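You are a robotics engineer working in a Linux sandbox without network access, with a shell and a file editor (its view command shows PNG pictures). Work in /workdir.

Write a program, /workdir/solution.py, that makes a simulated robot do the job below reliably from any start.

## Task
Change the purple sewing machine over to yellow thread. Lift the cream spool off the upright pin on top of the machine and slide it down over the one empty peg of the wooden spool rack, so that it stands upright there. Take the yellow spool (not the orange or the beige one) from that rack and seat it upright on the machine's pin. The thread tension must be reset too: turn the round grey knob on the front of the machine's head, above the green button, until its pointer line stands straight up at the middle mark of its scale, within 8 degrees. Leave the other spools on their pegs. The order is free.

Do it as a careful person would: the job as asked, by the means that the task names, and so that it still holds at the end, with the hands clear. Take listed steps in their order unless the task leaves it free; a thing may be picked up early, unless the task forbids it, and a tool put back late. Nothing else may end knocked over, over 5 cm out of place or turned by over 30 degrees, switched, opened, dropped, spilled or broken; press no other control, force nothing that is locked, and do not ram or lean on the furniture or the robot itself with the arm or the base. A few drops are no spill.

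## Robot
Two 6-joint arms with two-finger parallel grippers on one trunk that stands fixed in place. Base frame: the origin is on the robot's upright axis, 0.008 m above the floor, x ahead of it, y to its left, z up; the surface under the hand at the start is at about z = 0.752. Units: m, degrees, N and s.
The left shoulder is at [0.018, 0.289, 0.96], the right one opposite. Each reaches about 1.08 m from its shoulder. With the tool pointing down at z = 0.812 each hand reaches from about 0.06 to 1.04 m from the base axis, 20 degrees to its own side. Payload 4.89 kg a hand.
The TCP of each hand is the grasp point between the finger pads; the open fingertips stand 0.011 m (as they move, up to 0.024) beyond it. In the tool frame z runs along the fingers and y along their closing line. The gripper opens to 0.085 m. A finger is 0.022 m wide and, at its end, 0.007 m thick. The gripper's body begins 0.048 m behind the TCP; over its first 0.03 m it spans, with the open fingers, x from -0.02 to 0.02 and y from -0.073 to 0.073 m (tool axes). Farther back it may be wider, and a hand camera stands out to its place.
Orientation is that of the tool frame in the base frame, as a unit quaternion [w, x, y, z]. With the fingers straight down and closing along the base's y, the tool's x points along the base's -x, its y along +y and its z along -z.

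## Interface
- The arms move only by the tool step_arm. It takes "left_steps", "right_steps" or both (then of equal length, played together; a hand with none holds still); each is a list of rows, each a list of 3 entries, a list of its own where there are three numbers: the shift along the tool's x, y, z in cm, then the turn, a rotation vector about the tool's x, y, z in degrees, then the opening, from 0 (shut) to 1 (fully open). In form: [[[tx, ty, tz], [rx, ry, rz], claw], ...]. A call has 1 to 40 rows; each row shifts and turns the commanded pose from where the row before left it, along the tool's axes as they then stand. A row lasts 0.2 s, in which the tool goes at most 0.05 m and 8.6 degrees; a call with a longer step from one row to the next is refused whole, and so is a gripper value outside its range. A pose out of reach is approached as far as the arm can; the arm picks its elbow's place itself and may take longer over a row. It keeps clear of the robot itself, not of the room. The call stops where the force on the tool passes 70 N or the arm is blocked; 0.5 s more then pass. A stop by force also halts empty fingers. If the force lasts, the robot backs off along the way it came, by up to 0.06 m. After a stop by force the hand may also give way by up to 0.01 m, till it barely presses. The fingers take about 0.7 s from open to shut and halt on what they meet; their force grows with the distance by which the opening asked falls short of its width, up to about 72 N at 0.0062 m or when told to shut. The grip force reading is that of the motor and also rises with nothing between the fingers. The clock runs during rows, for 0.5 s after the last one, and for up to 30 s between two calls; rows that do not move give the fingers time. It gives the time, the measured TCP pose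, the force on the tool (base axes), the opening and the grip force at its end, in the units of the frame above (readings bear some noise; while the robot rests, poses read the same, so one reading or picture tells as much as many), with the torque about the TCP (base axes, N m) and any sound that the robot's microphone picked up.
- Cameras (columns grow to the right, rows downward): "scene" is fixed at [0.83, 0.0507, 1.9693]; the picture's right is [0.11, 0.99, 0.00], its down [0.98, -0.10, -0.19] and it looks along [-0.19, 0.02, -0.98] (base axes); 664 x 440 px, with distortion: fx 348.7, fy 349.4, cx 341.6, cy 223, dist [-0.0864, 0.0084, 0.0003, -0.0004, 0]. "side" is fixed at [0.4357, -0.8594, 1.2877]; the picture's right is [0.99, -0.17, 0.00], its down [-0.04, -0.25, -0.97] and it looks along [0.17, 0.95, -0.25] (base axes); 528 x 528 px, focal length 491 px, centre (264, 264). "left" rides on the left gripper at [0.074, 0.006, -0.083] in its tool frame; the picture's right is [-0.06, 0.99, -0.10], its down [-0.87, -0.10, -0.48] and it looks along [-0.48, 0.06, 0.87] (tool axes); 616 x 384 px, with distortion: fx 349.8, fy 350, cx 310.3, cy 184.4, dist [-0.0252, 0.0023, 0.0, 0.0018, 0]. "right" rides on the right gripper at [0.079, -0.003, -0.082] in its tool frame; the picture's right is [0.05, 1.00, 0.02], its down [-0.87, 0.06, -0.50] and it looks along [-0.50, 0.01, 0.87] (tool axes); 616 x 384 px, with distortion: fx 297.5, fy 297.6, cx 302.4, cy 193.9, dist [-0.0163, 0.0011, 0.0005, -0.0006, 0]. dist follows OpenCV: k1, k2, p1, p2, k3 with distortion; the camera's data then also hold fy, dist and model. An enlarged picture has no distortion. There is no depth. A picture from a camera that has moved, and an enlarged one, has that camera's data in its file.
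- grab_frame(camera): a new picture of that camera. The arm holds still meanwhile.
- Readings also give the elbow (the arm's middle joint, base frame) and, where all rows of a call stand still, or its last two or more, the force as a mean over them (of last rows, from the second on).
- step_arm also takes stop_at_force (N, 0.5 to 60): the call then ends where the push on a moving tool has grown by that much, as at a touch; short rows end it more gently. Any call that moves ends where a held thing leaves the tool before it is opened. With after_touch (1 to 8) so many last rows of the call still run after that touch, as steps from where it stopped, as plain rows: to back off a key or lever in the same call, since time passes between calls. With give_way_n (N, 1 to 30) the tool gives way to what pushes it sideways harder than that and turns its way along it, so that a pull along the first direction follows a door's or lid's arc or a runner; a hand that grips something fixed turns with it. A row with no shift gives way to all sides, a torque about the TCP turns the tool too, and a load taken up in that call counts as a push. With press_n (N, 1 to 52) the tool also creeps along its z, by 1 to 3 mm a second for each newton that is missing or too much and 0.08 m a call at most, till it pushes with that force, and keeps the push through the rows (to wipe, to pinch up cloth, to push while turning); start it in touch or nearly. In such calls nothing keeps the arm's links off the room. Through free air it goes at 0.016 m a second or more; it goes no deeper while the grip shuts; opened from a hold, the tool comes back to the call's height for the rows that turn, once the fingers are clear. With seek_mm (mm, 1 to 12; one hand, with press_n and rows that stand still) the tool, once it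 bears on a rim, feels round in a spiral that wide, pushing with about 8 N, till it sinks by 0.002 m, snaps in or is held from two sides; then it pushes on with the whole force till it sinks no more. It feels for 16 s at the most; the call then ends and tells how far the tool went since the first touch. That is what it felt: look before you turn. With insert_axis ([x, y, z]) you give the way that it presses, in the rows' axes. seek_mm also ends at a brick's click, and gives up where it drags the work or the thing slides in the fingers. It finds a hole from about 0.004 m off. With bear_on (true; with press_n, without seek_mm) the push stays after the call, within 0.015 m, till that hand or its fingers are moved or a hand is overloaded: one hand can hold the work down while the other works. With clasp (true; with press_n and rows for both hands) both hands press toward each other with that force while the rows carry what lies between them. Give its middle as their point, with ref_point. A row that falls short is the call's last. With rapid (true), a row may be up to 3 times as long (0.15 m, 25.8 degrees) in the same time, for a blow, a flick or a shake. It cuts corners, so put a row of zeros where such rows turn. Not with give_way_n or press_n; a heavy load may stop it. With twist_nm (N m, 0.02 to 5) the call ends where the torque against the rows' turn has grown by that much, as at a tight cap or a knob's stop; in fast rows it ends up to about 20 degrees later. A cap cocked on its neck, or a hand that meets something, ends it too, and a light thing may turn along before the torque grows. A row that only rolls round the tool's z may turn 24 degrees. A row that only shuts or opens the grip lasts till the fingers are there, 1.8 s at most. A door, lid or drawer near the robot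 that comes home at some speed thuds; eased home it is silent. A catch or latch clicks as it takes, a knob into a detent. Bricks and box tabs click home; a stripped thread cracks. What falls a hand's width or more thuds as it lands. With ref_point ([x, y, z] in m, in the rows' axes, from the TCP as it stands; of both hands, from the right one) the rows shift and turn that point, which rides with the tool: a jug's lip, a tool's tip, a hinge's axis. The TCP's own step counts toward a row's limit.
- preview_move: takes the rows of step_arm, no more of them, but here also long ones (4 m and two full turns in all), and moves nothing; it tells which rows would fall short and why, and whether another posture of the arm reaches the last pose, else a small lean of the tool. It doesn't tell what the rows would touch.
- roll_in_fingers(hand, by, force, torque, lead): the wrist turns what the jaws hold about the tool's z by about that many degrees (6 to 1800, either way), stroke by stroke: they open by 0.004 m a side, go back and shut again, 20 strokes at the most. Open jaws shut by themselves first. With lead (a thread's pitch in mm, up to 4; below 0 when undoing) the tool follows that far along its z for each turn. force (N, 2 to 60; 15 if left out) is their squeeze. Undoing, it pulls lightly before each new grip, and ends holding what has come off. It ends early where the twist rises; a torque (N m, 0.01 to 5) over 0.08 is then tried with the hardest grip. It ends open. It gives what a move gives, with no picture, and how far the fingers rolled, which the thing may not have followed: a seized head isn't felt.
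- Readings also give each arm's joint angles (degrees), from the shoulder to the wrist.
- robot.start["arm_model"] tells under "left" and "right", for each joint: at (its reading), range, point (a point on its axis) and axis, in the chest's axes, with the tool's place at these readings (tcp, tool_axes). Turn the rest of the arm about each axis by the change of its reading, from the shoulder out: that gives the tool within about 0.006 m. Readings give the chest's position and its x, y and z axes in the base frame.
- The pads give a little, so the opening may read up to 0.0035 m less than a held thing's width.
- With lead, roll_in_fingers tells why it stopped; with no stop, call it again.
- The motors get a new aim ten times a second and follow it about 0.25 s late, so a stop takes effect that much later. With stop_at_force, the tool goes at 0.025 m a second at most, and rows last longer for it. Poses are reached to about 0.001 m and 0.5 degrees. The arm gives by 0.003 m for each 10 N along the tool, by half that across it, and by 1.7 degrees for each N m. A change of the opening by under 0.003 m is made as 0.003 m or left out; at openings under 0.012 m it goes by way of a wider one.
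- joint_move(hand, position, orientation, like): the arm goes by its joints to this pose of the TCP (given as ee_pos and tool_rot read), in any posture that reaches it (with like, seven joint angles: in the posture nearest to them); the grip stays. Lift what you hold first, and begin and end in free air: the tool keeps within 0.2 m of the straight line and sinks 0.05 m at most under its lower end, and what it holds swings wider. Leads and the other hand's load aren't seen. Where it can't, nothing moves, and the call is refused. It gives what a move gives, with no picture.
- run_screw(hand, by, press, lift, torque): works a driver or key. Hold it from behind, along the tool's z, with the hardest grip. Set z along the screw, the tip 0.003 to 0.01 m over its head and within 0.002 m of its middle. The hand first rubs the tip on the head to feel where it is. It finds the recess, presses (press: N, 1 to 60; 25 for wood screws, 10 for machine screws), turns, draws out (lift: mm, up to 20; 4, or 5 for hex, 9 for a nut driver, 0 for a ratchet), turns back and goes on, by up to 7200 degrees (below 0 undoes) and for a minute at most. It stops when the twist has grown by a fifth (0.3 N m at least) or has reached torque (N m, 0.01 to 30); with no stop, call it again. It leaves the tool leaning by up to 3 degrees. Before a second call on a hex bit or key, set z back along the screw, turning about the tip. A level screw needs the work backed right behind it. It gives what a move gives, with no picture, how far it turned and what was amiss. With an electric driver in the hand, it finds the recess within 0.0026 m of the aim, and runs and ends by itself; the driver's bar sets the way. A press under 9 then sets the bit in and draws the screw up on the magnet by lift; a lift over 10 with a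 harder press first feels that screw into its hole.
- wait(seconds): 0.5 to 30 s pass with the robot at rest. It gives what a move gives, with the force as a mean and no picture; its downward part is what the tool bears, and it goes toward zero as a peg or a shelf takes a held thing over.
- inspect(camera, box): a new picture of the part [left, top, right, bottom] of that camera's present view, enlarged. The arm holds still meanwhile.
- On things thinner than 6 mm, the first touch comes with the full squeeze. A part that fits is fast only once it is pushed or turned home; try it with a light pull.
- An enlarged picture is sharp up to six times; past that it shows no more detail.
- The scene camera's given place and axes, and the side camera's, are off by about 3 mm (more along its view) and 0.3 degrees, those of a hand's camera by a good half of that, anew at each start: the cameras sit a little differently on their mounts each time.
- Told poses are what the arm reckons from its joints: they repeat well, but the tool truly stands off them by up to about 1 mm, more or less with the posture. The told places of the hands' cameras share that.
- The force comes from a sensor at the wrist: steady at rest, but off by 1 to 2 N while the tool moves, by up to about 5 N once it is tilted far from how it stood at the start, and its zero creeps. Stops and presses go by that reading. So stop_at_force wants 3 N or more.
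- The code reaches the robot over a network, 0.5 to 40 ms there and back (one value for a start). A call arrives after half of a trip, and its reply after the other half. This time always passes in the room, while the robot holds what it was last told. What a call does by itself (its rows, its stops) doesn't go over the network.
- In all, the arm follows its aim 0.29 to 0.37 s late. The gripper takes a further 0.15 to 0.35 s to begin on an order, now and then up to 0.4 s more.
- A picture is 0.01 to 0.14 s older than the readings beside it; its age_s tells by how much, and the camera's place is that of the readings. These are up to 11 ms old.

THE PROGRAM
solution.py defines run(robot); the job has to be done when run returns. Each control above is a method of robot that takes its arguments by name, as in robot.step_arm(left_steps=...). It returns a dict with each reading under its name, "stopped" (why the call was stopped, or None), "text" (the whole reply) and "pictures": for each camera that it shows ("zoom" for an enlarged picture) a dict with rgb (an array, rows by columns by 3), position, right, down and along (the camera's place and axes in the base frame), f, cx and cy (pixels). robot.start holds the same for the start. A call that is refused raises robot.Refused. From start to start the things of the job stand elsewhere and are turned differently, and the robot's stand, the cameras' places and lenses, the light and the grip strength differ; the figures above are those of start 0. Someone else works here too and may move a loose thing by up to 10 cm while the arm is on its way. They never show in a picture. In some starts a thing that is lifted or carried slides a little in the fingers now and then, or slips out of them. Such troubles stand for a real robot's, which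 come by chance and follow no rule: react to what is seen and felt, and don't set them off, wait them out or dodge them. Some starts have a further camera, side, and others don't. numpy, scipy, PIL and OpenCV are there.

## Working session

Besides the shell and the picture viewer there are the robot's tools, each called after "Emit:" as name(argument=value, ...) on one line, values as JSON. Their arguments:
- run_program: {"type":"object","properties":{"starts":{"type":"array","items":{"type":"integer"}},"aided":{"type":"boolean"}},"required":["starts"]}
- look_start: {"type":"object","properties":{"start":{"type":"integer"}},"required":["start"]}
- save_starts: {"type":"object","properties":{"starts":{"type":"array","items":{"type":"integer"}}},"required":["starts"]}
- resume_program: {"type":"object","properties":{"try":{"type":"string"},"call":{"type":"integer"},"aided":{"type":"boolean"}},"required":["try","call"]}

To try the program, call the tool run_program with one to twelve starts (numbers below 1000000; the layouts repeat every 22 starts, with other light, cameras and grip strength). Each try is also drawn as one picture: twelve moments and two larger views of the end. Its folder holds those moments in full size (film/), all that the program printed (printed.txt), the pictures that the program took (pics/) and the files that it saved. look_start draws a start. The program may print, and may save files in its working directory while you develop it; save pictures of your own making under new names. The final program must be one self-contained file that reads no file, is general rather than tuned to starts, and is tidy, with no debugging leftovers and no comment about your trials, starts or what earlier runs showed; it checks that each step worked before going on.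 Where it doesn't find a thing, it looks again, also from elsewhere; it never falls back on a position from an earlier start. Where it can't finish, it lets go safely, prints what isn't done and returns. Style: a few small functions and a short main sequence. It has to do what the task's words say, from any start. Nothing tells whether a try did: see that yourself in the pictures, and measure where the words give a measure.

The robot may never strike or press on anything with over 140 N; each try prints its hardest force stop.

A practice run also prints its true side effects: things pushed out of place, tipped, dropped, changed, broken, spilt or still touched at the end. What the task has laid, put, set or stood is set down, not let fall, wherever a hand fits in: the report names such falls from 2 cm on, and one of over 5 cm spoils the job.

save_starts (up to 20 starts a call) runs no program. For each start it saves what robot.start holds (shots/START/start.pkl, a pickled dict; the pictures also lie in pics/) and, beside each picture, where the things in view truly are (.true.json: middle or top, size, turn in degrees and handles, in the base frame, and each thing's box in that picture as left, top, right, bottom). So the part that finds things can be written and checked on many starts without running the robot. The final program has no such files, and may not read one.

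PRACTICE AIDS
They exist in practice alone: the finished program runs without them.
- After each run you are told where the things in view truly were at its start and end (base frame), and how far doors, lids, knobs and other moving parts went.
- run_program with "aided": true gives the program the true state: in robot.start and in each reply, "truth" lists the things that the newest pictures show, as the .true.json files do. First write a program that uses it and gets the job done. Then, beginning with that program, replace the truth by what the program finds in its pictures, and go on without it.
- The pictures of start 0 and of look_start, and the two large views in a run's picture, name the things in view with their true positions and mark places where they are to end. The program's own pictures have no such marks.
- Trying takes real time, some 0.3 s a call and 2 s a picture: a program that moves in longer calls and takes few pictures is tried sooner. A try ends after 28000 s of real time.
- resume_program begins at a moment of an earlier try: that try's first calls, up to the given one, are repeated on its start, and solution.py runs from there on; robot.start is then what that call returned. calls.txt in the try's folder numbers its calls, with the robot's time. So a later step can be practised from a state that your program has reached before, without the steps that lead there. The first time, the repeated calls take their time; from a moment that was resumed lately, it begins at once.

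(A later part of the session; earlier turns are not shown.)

Emit:
run_program(starts=[8800,8801,8802,8803,8804,8805,8806,15407,8808,13209,8810])

```text
start 8800: the program ran to its end; ended at 225 s after 258 calls; force stops 0; side effects: none; picture: runs/033_start8800/film.png
truly, at the start (base frame, m): cream thread spool middle [0.994, 0.03, 1.025], turned -90.0 degrees; free rack peg top [0.428, 0.217, 0.763], turned -90.0 degrees; yellow thread spool middle [0.498, -0.13, 0.821], turned 65.0 degrees; spool pin top [0.994, 0.03, 0.998], turned -90.0 degrees; tension dial middle [0.937, 0.237, 0.94], turned to -38.0 degrees (shut -40.0, open 40.0); orange thread spool middle [0.498, -0.072, 0.821], turned -6.0 degrees; red thread spool middle [0.498, -0.014, 0.821], turned -43.0 degrees; green thread spool middle [0.43, -0.131, 0.791], turned 132.0 degrees; brown thread spool middle [0.43, -0.073, 0.791], turned 95.0 degrees
truly, at the end (base frame, m): cream thread spool middle [0.429, 0.218, 0.791], turned -12.0 degrees; free rack peg top [0.429, 0.218, 0.763], turned -90.0 degrees; yellow thread spool middle [0.994, 0.031, 1.025], turned 44.0 degrees; spool pin top [0.994, 0.03, 0.998], turned -90.0 degrees; tension dial middle [0.937, 0.237, 0.94], turned to -0.4 degrees (shut -40.0, open 40.0)
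truly, parts that move: tension dial turns from -40 (shut) to 40 (open) degrees: -38 at the start, -38 to -0.4 on the way, -0.4 at the end; speed control slides from -32 (shut) to 32 (open) mm: 0 at the start, 0 to 0 on the way, 0 at the end; needle button slides from 0 (shut) to 3 (open) mm: -0 at the start, -0 to -0 on the way, -0 at the end; winder spindle turns from 0 (shut) to 360 (open) degrees: 0 at the start, 0 to 0 on the way, 0 at the end; bobbin winder lever turns from 0 (shut) to 35 (open) degrees: 0 at the start, 0 to 0 on the way, 0 at the end; thread take-up slides from -2 (shut) to 36 (open) mm: -0 at the start, -0 to -0 on the way, -0 at the end; hand wheel turns from 0 (shut) to 360 (open) degrees: 0 at the start, 0 to 0 on the way, 0 at the end; reset button slides from 0 (shut) to 3 (open) mm: -0 at the start, -0 to -0 on the way, -0 at the end

start 8801: the program ran to its end; ended at 220 s after 202 calls; force stops 0; side effects: none; picture: runs/033_start8801/film.png
truly, at the start (base frame, m): cream thread spool middle [0.981, 0.039, 1.024], turned -87.0 degrees; free rack peg top [0.483, 0.159, 0.763], turned -84.0 degrees; yellow thread spool middle [0.589, -0.179, 0.82], turned -38.0 degrees; spool pin top [0.981, 0.039, 0.997], turned -87.0 degrees; tension dial middle [0.912, 0.243, 0.939], turned to -38.0 degrees (shut -40.0, open 40.0)
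truly, at the end (base frame, m): cream thread spool middle [0.484, 0.158, 0.79], turned -72.0 degrees; free rack peg top [0.483, 0.159, 0.763], turned -83.0 degrees; yellow thread spool middle [0.979, 0.039, 1.024], turned 8.0 degrees; spool pin top [0.981, 0.039, 0.997], turned -87.0 degrees; tension dial middle [0.912, 0.243, 0.939], turned to -0.7 degrees (shut -40.0, open 40.0)
truly, parts that move: tension dial turns from -40 (shut) to 40 (open) degrees: -38 at the start, -38 to -0.7 on the way, -0.7 at the end; speed control slides from -32 (shut) to 32 (open) mm: 0 at the start, 0 to 0 on the way, 0 at the end; needle button slides from 0 (shut) to 3 (open) mm: -0 at the start, -0 to -0 on the way, -0 at the end; winder spindle turns from 0 (shut) to 360 (open) degrees: 0 at the start, 0 to 0 on the way, 0 at the end; bobbin winder lever turns from 0 (shut) to 35 (open) degrees: 0 at the start, 0 to 0 on the way, 0 at the end; hand wheel turns from 0 (shut) to 360 (open) degrees: 0 at the start, 0 to 0 on the way, 0 at the end; needle light button slides from 0 (shut) to 3 (open) mm: -0 at the start, -0 to -0 on the way, -0 at the end; reset button slides from 0 (shut) to 3 (open) mm: -0 at the start, -0 to -0 on the way, -0 at the end

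start 8802: the program ran to its end; ended at 217 s after 210 calls; force stops 0; side effects: none; picture: runs/033_start8802/film.png
truly, at the start (base frame, m): cream thread spool middle [0.977, -0.012, 1.037], turned -84.0 degrees; free rack peg top [0.471, -0.02, 0.776], turned -81.0 degrees; yellow thread spool middle [0.591, -0.353, 0.833], turned -87.0 degrees; spool pin top [0.977, -0.012, 1.01], turned -84.0 degrees; tension dial middle [0.899, 0.188, 0.952], turned to -38.0 degrees (shut -40.0, open 40.0); orange thread spool middle [0.583, -0.296, 0.833], turned 3.0 degrees; red thread spool middle [0.574, -0.239, 0.833], turned -34.0 degrees; pink thread spool middle [0.565, -0.181, 0.833], turned -71.0 degrees; brown thread spool middle [0.515, -0.306, 0.803], turned 104.0 degrees; beige thread spool middle [0.506, -0.249, 0.803], turned 67.0 degrees; green thread spool middle [0.524, -0.364, 0.803], turned 141.0 degrees; purple thread spool middle [0.556, -0.124, 0.833], turned -108.0 degrees; black thread spool middle [0.498, -0.192, 0.803], turned 30.0 degrees
truly, at the end (base frame, m): cream thread spool middle [0.471, -0.019, 0.803], turned -95.0 degrees; free rack peg top [0.471, -0.02, 0.776], turned -81.0 degrees; yellow thread spool middle [0.977, -0.011, 1.037], turned -77.0 degrees; spool pin top [0.977, -0.012, 1.01], turned -84.0 degrees; tension dial middle [0.899, 0.188, 0.952], turned to -0.9 degrees (shut -40.0, open 40.0); marker cap middle [0.63, 0.629, 0.768], turned -76.0 degrees; green thread spool middle [0.524, -0.364, 0.803], turned 141.0 degrees; fabric marker middle [0.683, 0.643, 0.769], turned -76.0 degrees
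truly, parts that move: tension dial turns from -40 (shut) to 40 (open) degrees: -38 at the start, -38 to -0.8 on the way, -0.9 at the end; speed control slides from -32 (shut) to 32 (open) mm: 0 at the start, 0 to 0 on the way, 0 at the end; needle button slides from 0 (shut) to 3 (open) mm: -0 at the start, -0 to -0 on the way, -0 at the end; winder spindle turns from 0 (shut) to 360 (open) degrees: 0 at the start, 0 to 0 on the way, 0 at the end; bobbin winder lever turns from 0 (shut) to 35 (open) degrees: 0 at the start, 0 to 0 on the way, 0 at the end; thread take-up slides from -2 (shut) to 36 (open) mm: -0 at the start, -0 to -0 on the way, -0 at the end; reset button slides from 0 (shut) to 3 (open) mm: -0 at the start, -0 to -0 on the way, -0 at the end; hand wheel turns from 0 (shut) to 360 (open) degrees: 0 at the start, 0 to 0 on the way, 0 at the end

start 8803: the program ran to its end; ended at 209 s after 217 calls; force stops 0; side effects: none; picture: runs/033_start8803/film.png
truly, at the start (base frame, m): cream thread spool middle [0.876, -0.09, 1.027], turned -95.0 degrees; free rack peg top [0.343, -0.036, 0.765], turned -81.0 degrees; yellow thread spool middle [0.463, -0.369, 0.823], turned 7.0 degrees; spool pin top [0.876, -0.09, 1.0], turned -95.0 degrees; tension dial middle [0.837, 0.121, 0.942], turned to -38.0 degrees (shut -40.0, open 40.0); teal thread spool middle [0.41, -0.025, 0.823], turned 178.0 degrees; blue thread spool middle [0.419, -0.082, 0.823], turned -145.0 degrees; purple thread spool middle [0.428, -0.14, 0.823], turned -108.0 degrees; white thread spool middle [0.352, -0.093, 0.793], turned -44.0 degrees
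truly, at the end (base frame, m): cream thread spool middle [0.342, -0.036, 0.793], turned -107.0 degrees; yellow thread spool middle [0.876, -0.09, 1.027], turned -30.0 degrees; spool pin top [0.876, -0.09, 1.0], turned -95.0 degrees; tension dial middle [0.837, 0.121, 0.942], turned to -1.7 degrees (shut -40.0, open 40.0); spent reel middle [0.521, -0.589, 0.778], turned -119.0 degrees; spent reel middle [0.512, -0.612, 0.778], turned -119.0 degrees; scrap bowl middle [0.514, -0.6, 0.778], turned -119.0 degrees; marker cap middle [0.656, 0.605, 0.758], turned -87.0 degrees
truly, parts that move: tension dial turns from -40 (shut) to 40 (open) degrees: -38 at the start, -38 to -1.7 on the way, -1.7 at the end; speed control slides from -32 (shut) to 32 (open) mm: 0 at the start, 0 to 0 on the way, 0 at the end; bobbin winder lever turns from 0 (shut) to 35 (open) degrees: 0 at the start, 0 to 0 on the way, 0 at the end; winder spindle turns from 0 (shut) to 360 (open) degrees: 0 at the start, 0 to 0 on the way, 0 at the end; needle button slides from 0 (shut) to 3 (open) mm: -0 at the start, -0 to -0 on the way, -0 at the end; thread take-up slides from -2 (shut) to 36 (open) mm: -0 at the start, -0 to -0 on the way, -0 at the end; reset button slides from 0 (shut) to 3 (open) mm: -0 at the start, -0 to -0 on the way, -0 at the end; start-stop button slides from 0 (shut) to 3 (open) mm: -0 at the start, -0 to -0 on the way, -0 at the end

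start 8804: the program ran to its end; ended at 215 s after 199 calls; force stops 0; side effects: none; picture: runs/033_start8804/film.png
truly, at the start (base frame, m): cream thread spool middle [0.888, -0.035, 1.032], turned -90.0 degrees; free rack peg top [0.416, 0.001, 0.771], turned -98.0 degrees; yellow thread spool middle [0.437, -0.353, 0.828], turned -91.0 degrees; spool pin top [0.888, -0.035, 1.005], turned -90.0 degrees; tension dial middle [0.83, 0.172, 0.947], turned to -38.0 degrees (shut -40.0, open 40.0); teal thread spool middle [0.484, -0.008, 0.828], turned 161.0 degrees
truly, at the end (base frame, m): cream thread spool middle [0.414, 0.001, 0.798], turned -124.0 degrees; free rack peg top [0.414, 0.001, 0.771], turned -98.0 degrees; yellow thread spool middle [0.888, -0.035, 1.032], turned -6.0 degrees; spool pin top [0.888, -0.035, 1.005], turned -90.0 degrees; tension dial middle [0.83, 0.172, 0.947], turned to -0.8 degrees (shut -40.0, open 40.0); spent reel middle [0.59, -0.584, 0.782], turned -36.0 degrees; scrap bowl middle [0.602, -0.593, 0.783], turned -36.0 degrees; spent reel middle [0.615, -0.597, 0.782], turned -36.0 degrees; marker cap middle [0.606, 0.637, 0.763], turned -82.0 degrees; fabric marker middle [0.661, 0.646, 0.764], turned -82.0 degrees
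truly, parts that move: tension dial turns from -40 (shut) to 40 (open) degrees: -38 at the start, -38 to -0.8 on the way, -0.8 at the end; speed control slides from -32 (shut) to 32 (open) mm: 0 at the start, 0 to 0 on the way, 0 at the end; needle button slides from 0 (shut) to 3 (open) mm: -0 at the start, -0 to -0 on the way, -0 at the end; winder spindle turns from 0 (shut) to 360 (open) degrees: 0 at the start, 0 to 0 on the way, 0 at the end; bobbin winder lever turns from 0 (shut) to 35 (open) degrees: 0 at the start, 0 to 0 on the way, 0 at the end; thread take-up slides from -2 (shut) to 36 (open) mm: -0 at the start, -0 to -0 on the way, -0 at the end; reset button slides from 0 (shut) to 3 (open) mm: -0 at the start, -0 to -0 on the way, -0 at the end; hand wheel turns from 0 (shut) to 360 (open) degrees: 0 at the start, 0 to 0 on the way, 0 at the end

start 8805: the program ran to its end; ended at 220 s after 210 calls; force stops 0; side effects: none; picture: runs/033_start8805/film.png
truly, at the start (base frame, m): cream thread spool middle [0.953, 0.05, 1.039], turned -90.0 degrees; free rack peg top [0.479, 0.085, 0.778], turned -95.0 degrees; yellow thread spool middle [0.514, -0.268, 0.835], turned 20.0 degrees; spool pin top [0.953, 0.05, 1.012], turned -90.0 degrees; tension dial middle [0.894, 0.257, 0.954], turned to -38.0 degrees (shut -40.0, open 40.0); orange thread spool middle [0.519, -0.21, 0.835], turned -11.0 degrees; red thread spool middle [0.525, -0.152, 0.835], turned -48.0 degrees; pink thread spool middle [0.53, -0.095, 0.835], turned -85.0 degrees
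truly, at the end (base frame, m): cream thread spool middle [0.478, 0.085, 0.805], turned -87.0 degrees; free rack peg top [0.478, 0.085, 0.778], turned -95.0 degrees; yellow thread spool middle [0.953, 0.051, 1.039], turned 7.0 degrees; spool pin top [0.953, 0.05, 1.012], turned -90.0 degrees; tension dial middle [0.894, 0.257, 0.954], turned to -1.5 degrees (shut -40.0, open 40.0)
truly, parts that move: tension dial turns from -40 (shut) to 40 (open) degrees: -38 at the start, -38 to -1.5 on the way, -1.5 at the end; speed control slides from -32 (shut) to 32 (open) mm: 0 at the start, 0 to 0 on the way, 0 at the end; needle button slides from 0 (shut) to 3 (open) mm: -0 at the start, -0 to -0 on the way, -0 at the end; winder spindle turns from 0 (shut) to 360 (open) degrees: 0 at the start, 0 to 0 on the way, 0 at the end; bobbin winder lever turns from 0 (shut) to 35 (open) degrees: 0 at the start, 0 to 0 on the way, 0 at the end; thread take-up slides from -2 (shut) to 36 (open) mm: -0 at the start, -0 to -0 on the way, -0 at the end; reset button slides from 0 (shut) to 3 (open) mm: -0 at the start, -0 to -0 on the way, -0 at the end; needle light button slides from 0 (shut) to 3 (open) mm: -0 at the start, -0 to -0 on the way, -0 at the end

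start 8806: the program ran to its end; ended at 218 s after 214 calls; force stops 0; side effects: none; picture: runs/033_start8806/film.png
truly, at the start (base frame, m): cream thread spool middle [0.874, -0.085, 1.031], turned -92.0 degrees; free rack peg top [0.412, -0.039, 0.77], turned -97.0 degrees; yellow thread spool middle [0.439, -0.393, 0.827], turned 86.0 degrees; spool pin top [0.874, -0.085, 1.004], turned -92.0 degrees; tension dial middle [0.823, 0.124, 0.946], turned to -38.0 degrees (shut -40.0, open 40.0); teal thread spool middle [0.48, -0.047, 0.827], turned 162.0 degrees; blue thread spool middle [0.473, -0.105, 0.827], turned -161.0 degrees; white thread spool middle [0.406, -0.097, 0.797], turned -60.0 degrees
truly, at the end (base frame, m): cream thread spool middle [0.413, -0.039, 0.797], turned -109.0 degrees; free rack peg top [0.412, -0.039, 0.77], turned -97.0 degrees; yellow thread spool middle [0.873, -0.085, 1.031], turned 41.0 degrees; spool pin top [0.874, -0.085, 1.004], turned -92.0 degrees; tension dial middle [0.823, 0.124, 0.946], turned to -1.3 degrees (shut -40.0, open 40.0); spent reel middle [0.534, -0.584, 0.781], turned -91.0 degrees; scrap bowl middle [0.531, -0.571, 0.785], turned -91.0 degrees; spent reel middle [0.531, -0.557, 0.781], turned -91.0 degrees; marker cap middle [0.614, 0.597, 0.762], turned -84.0 degrees; fabric marker middle [0.67, 0.603, 0.763], turned -84.0 degrees; orange thread spool middle [0.446, -0.335, 0.827], turned -13.0 degrees
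truly, parts that move: tension dial turns from -40 (shut) to 40 (open) degrees: -38 at the start, -38 to -1.3 on the way, -1.3 at the end; speed control slides from -32 (shut) to 32 (open) mm: 0 at the start, 0 to 0 on the way, 0 at the end; needle button slides from 0 (shut) to 3 (open) mm: -0 at the start, -0 to -0 on the way, -0 at the end; winder spindle turns from 0 (shut) to 360 (open) degrees: 0 at the start, 0 to 0 on the way, 0 at the end; bobbin winder lever turns from 0 (shut) to 35 (open) degrees: 0 at the start, 0 to 0 on the way, 0 at the end; thread take-up slides from -2 (shut) to 36 (open) mm: -0 at the start, -0 to -0 on the way, -0 at the end; hand wheel turns from 0 (shut) to 360 (open) degrees: 0 at the start, 0 to 0 on the way, 0 at the end; reset button slides from 0 (shut) to 3 (open) mm: -0 at the start, -0 to -0 on the way, -0 at the end

start 15407: the program ran to its end; ended at 221 s after 230 calls; force stops 0; side effects: none; picture: runs/033_start15407/film.png
truly, at the start (base frame, m): cream thread spool middle [0.964, 0.088, 1.038], turned -86.0 degrees; free rack peg top [0.487, 0.39, 0.776], turned -95.0 degrees; yellow thread spool middle [0.525, 0.038, 0.834], turned 33.0 degrees; spool pin top [0.964, 0.088, 1.011], turned -86.0 degrees; tension dial middle [0.892, 0.291, 0.953], turned to -38.0 degrees (shut -40.0, open 40.0); green thread spool middle [0.457, 0.043, 0.804], turned 127.0 degrees; orange thread spool middle [0.53, 0.095, 0.834], turned -11.0 degrees; brown thread spool middle [0.462, 0.101, 0.804], turned 90.0 degrees; red thread spool middle [0.535, 0.153, 0.834], turned -48.0 degrees
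truly, at the end (base frame, m): cream thread spool middle [0.489, 0.39, 0.804], turned -107.0 degrees; free rack peg top [0.488, 0.39, 0.776], turned -95.0 degrees; yellow thread spool middle [0.964, 0.088, 1.038], turned 22.0 degrees; spool pin top [0.964, 0.088, 1.011], turned -86.0 degrees; tension dial middle [0.892, 0.291, 0.953], turned to -0.7 degrees (shut -40.0, open 40.0); teal thread spool middle [0.556, 0.384, 0.834], turned 164.0 degrees; blue thread spool middle [0.55, 0.327, 0.834], turned -159.0 degrees; marker cap middle [0.636, 0.739, 0.769], turned -78.0 degrees
truly, parts that move: tension dial turns from -40 (shut) to 40 (open) degrees: -38 at the start, -38.1 to -0.7 on the way, -0.7 at the end; speed control slides from -32 (shut) to 32 (open) mm: 0 at the start, 0 to 0 on the way, 0 at the end; needle button slides from 0 (shut) to 3 (open) mm: -0 at the start, -0 to -0 on the way, -0 at the end; thread take-up slides from -2 (shut) to 36 (open) mm: -0 at the start, -0 to -0 on the way, -0 at the end; winder spindle turns from 0 (shut) to 360 (open) degrees: 0 at the start, 0 to 0 on the way, 0 at the end; bobbin winder lever turns from 0 (shut) to 35 (open) degrees: 0 at the start, 0 to 0 on the way, 0 at the end; hand wheel turns from 0 (shut) to 360 (open) degrees: 0 at the start, 0 to 0 on the way, 0 at the end; reset button slides from 0 (shut) to 3 (open) mm: -0 at the start, -0 to -0 on the way, -0 at the end

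start 8808: the program ran to its end; ended at 212 s after 240 calls; force stops 0; side effects: none; picture: runs/033_start8808/film.png
truly, at the start (base frame, m): cream thread spool middle [0.97, -0.134, 1.034], turned -97.0 degrees; free rack peg top [0.471, -0.054, 0.773], turned -90.0 degrees; yellow thread spool middle [0.54, -0.402, 0.83], turned 10.0 degrees; spool pin top [0.97, -0.134, 1.007], turned -97.0 degrees; tension dial middle [0.939, 0.078, 0.949], turned to -38.0 degrees (shut -40.0, open 40.0)
truly, at the end (base frame, m): cream thread spool middle [0.471, -0.054, 0.8], turned -108.0 degrees; free rack peg top [0.47, -0.054, 0.773], turned -90.0 degrees; yellow thread spool middle [0.97, -0.134, 1.034], turned 25.0 degrees; spool pin top [0.97, -0.134, 1.007], turned -97.0 degrees; tension dial middle [0.939, 0.078, 0.949], turned to -0.7 degrees (shut -40.0, open 40.0); spent reel middle [0.615, -0.59, 0.784], turned -149.0 degrees; scrap bowl middle [0.624, -0.58, 0.785], turned -149.0 degrees; spent reel middle [0.636, -0.573, 0.784], turned -149.0 degrees; green thread spool middle [0.473, -0.402, 0.8], turned 132.0 degrees; orange thread spool middle [0.54, -0.344, 0.83], turned -6.0 degrees
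truly, parts that move: tension dial turns from -40 (shut) to 40 (open) degrees: -38 at the start, -38 to -0.7 on the way, -0.7 at the end; speed control slides from -32 (shut) to 32 (open) mm: 0 at the start, 0 to 0 on the way, 0 at the end; needle button slides from 0 (shut) to 3 (open) mm: -0 at the start, -0 to -0 on the way, -0 at the end; winder spindle turns from 0 (shut) to 360 (open) degrees: 0 at the start, 0 to 0 on the way, 0 at the end; bobbin winder lever turns from 0 (shut) to 35 (open) degrees: 0 at the start, 0 to 0 on the way, 0 at the end; thread take-up slides from -2 (shut) to 36 (open) mm: -0 at the start, -0 to -0 on the way, -0 at the end; hand wheel turns from 0 (shut) to 360 (open) degrees: 0 at the start, 0 to 0 on the way, 0 at the end; reset button slides from 0 (shut) to 3 (open) mm: -0 at the start, -0 to -0 on the way, -0 at the end

start 13209: the program ran to its end; ended at 210 s after 299 calls; force stops 0; side effects: none; picture: runs/033_start13209/film.png
truly, at the start (base frame, m): cream thread spool middle [0.88, 0.126, 1.042], turned -83.0 degrees; free rack peg top [0.326, 0.389, 0.78], turned -73.0 degrees; yellow thread spool middle [0.495, 0.077, 0.838], turned 128.0 degrees; spool pin top [0.88, 0.126, 1.014], turned -83.0 degrees; tension dial middle [0.798, 0.325, 0.956], turned to -38.0 degrees (shut -40.0, open 40.0); orange thread spool middle [0.478, 0.133, 0.838], turned 11.0 degrees; green thread spool middle [0.43, 0.057, 0.808], turned 149.0 degrees; brown thread spool middle [0.413, 0.112, 0.808], turned 112.0 degrees; red thread spool middle [0.46, 0.188, 0.838], turned -26.0 degrees; beige thread spool middle [0.395, 0.167, 0.808], turned 75.0 degrees
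truly, at the end (base frame, m): cream thread spool middle [0.325, 0.39, 0.808], turned 12.0 degrees; free rack peg top [0.325, 0.39, 0.78], turned -73.0 degrees; yellow thread spool middle [0.88, 0.127, 1.042], turned 102.0 degrees; spool pin top [0.88, 0.126, 1.014], turned -83.0 degrees; tension dial middle [0.798, 0.325, 0.956], turned to -0.4 degrees (shut -40.0, open 40.0); teal thread spool middle [0.39, 0.41, 0.838], turned -174.0 degrees; blue thread spool middle [0.407, 0.355, 0.838], turned -137.0 degrees; marker cap middle [0.521, 0.761, 0.773], turned -75.0 degrees; fabric marker middle [0.574, 0.776, 0.773], turned -75.0 degrees
truly, parts that move: tension dial turns from -40 (shut) to 40 (open) degrees: -38 at the start, -38.1 to -0.4 on the way, -0.4 at the end; speed control slides from -32 (shut) to 32 (open) mm: 0 at the start, 0 to 0 on the way, 0 at the end; needle button slides from 0 (shut) to 3 (open) mm: -0 at the start, -0 to -0 on the way, -0 at the end; thread take-up slides from -2 (shut) to 36 (open) mm: -0 at the start, -0 to -0 on the way, -0 at the end; winder spindle turns from 0 (shut) to 360 (open) degrees: 0 at the start, 0 to 0 on the way, 0 at the end; bobbin winder lever turns from 0 (shut) to 35 (open) degrees: 0 at the start, 0 to 0 on the way, 0 at the end; reset button slides from 0 (shut) to 3 (open) mm: -0 at the start, -0 to -0 on the way, -0 at the end; hand wheel turns from 0 (shut) to 360 (open) degrees: 0 at the start, 0 to 0 on the way, 0 at the end

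start 8810: the program ran to its end; ended at 217 s after 207 calls; force stops 0; side effects: none; picture: runs/033_start8810/film.png
truly, at the start (base frame, m): cream thread spool middle [0.874, 0.141, 1.025], turned -84.0 degrees; free rack peg top [0.343, 0.145, 0.764], turned -72.0 degrees; yellow thread spool middle [0.514, -0.166, 0.821], turned 69.0 degrees; spool pin top [0.874, 0.141, 0.998], turned -84.0 degrees; tension dial middle [0.794, 0.34, 0.94], turned to -38.0 degrees (shut -40.0, open 40.0)
truly, at the end (base frame, m): cream thread spool middle [0.342, 0.144, 0.791], turned -57.0 degrees; free rack peg top [0.341, 0.144, 0.764], turned -72.0 degrees; yellow thread spool middle [0.875, 0.141, 1.025], turned 84.0 degrees; spool pin top [0.874, 0.141, 0.998], turned -84.0 degrees; tension dial middle [0.794, 0.34, 0.94], turned to -1.8 degrees (shut -40.0, open 40.0)
truly, parts that move: tension dial turns from -40 (shut) to 40 (open) degrees: -38 at the start, -38 to -1.8 on the way, -1.8 at the end; speed control slides from -32 (shut) to 32 (open) mm: 0 at the start, 0 to 0 on the way, 0 at the end; needle button slides from 0 (shut) to 3 (open) mm: -0 at the start, -0 to -0 on the way, -0 at the end; thread take-up slides from -2 (shut) to 36 (open) mm: -0 at the start, -0 to -0 on the way, -0 at the end; winder spindle turns from 0 (shut) to 360 (open) degrees: 0 at the start, 0 to 0 on the way, 0 at the end; bobbin winder lever turns from 0 (shut) to 35 (open) degrees: 0 at the start, 0 to 0 on the way, 0 at the end; reset button slides from 0 (shut) to 3 (open) mm: -0 at the start, -0 to -0 on the way, -0 at the end; hand wheel turns from 0 (shut) to 360 (open) degrees: 0 at the start, 0 to 0 on the way, 0 at the end
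```

```bash
cd /workdir && wc -c runs/033_*/printed.txt | tail -12; cat runs/033_*/printed.txt | head; ls runs/033_start15407/film | tail -4
```

```text
0 runs/033_start13209/printed.txt
0 runs/033_start15407/printed.txt
0 runs/033_start8800/printed.txt
0 runs/033_start8801/printed.txt
0 runs/033_start8802/printed.txt
0 runs/033_start8803/printed.txt
0 runs/033_start8804/printed.txt
0 runs/033_start8805/printed.txt
0 runs/033_start8806/printed.txt
0 runs/033_start8808/printed.txt
0 runs/033_start8810/printed.txt
0 total
08_135s.png
09_164s.png
10_199s.png
11_221s.png
```

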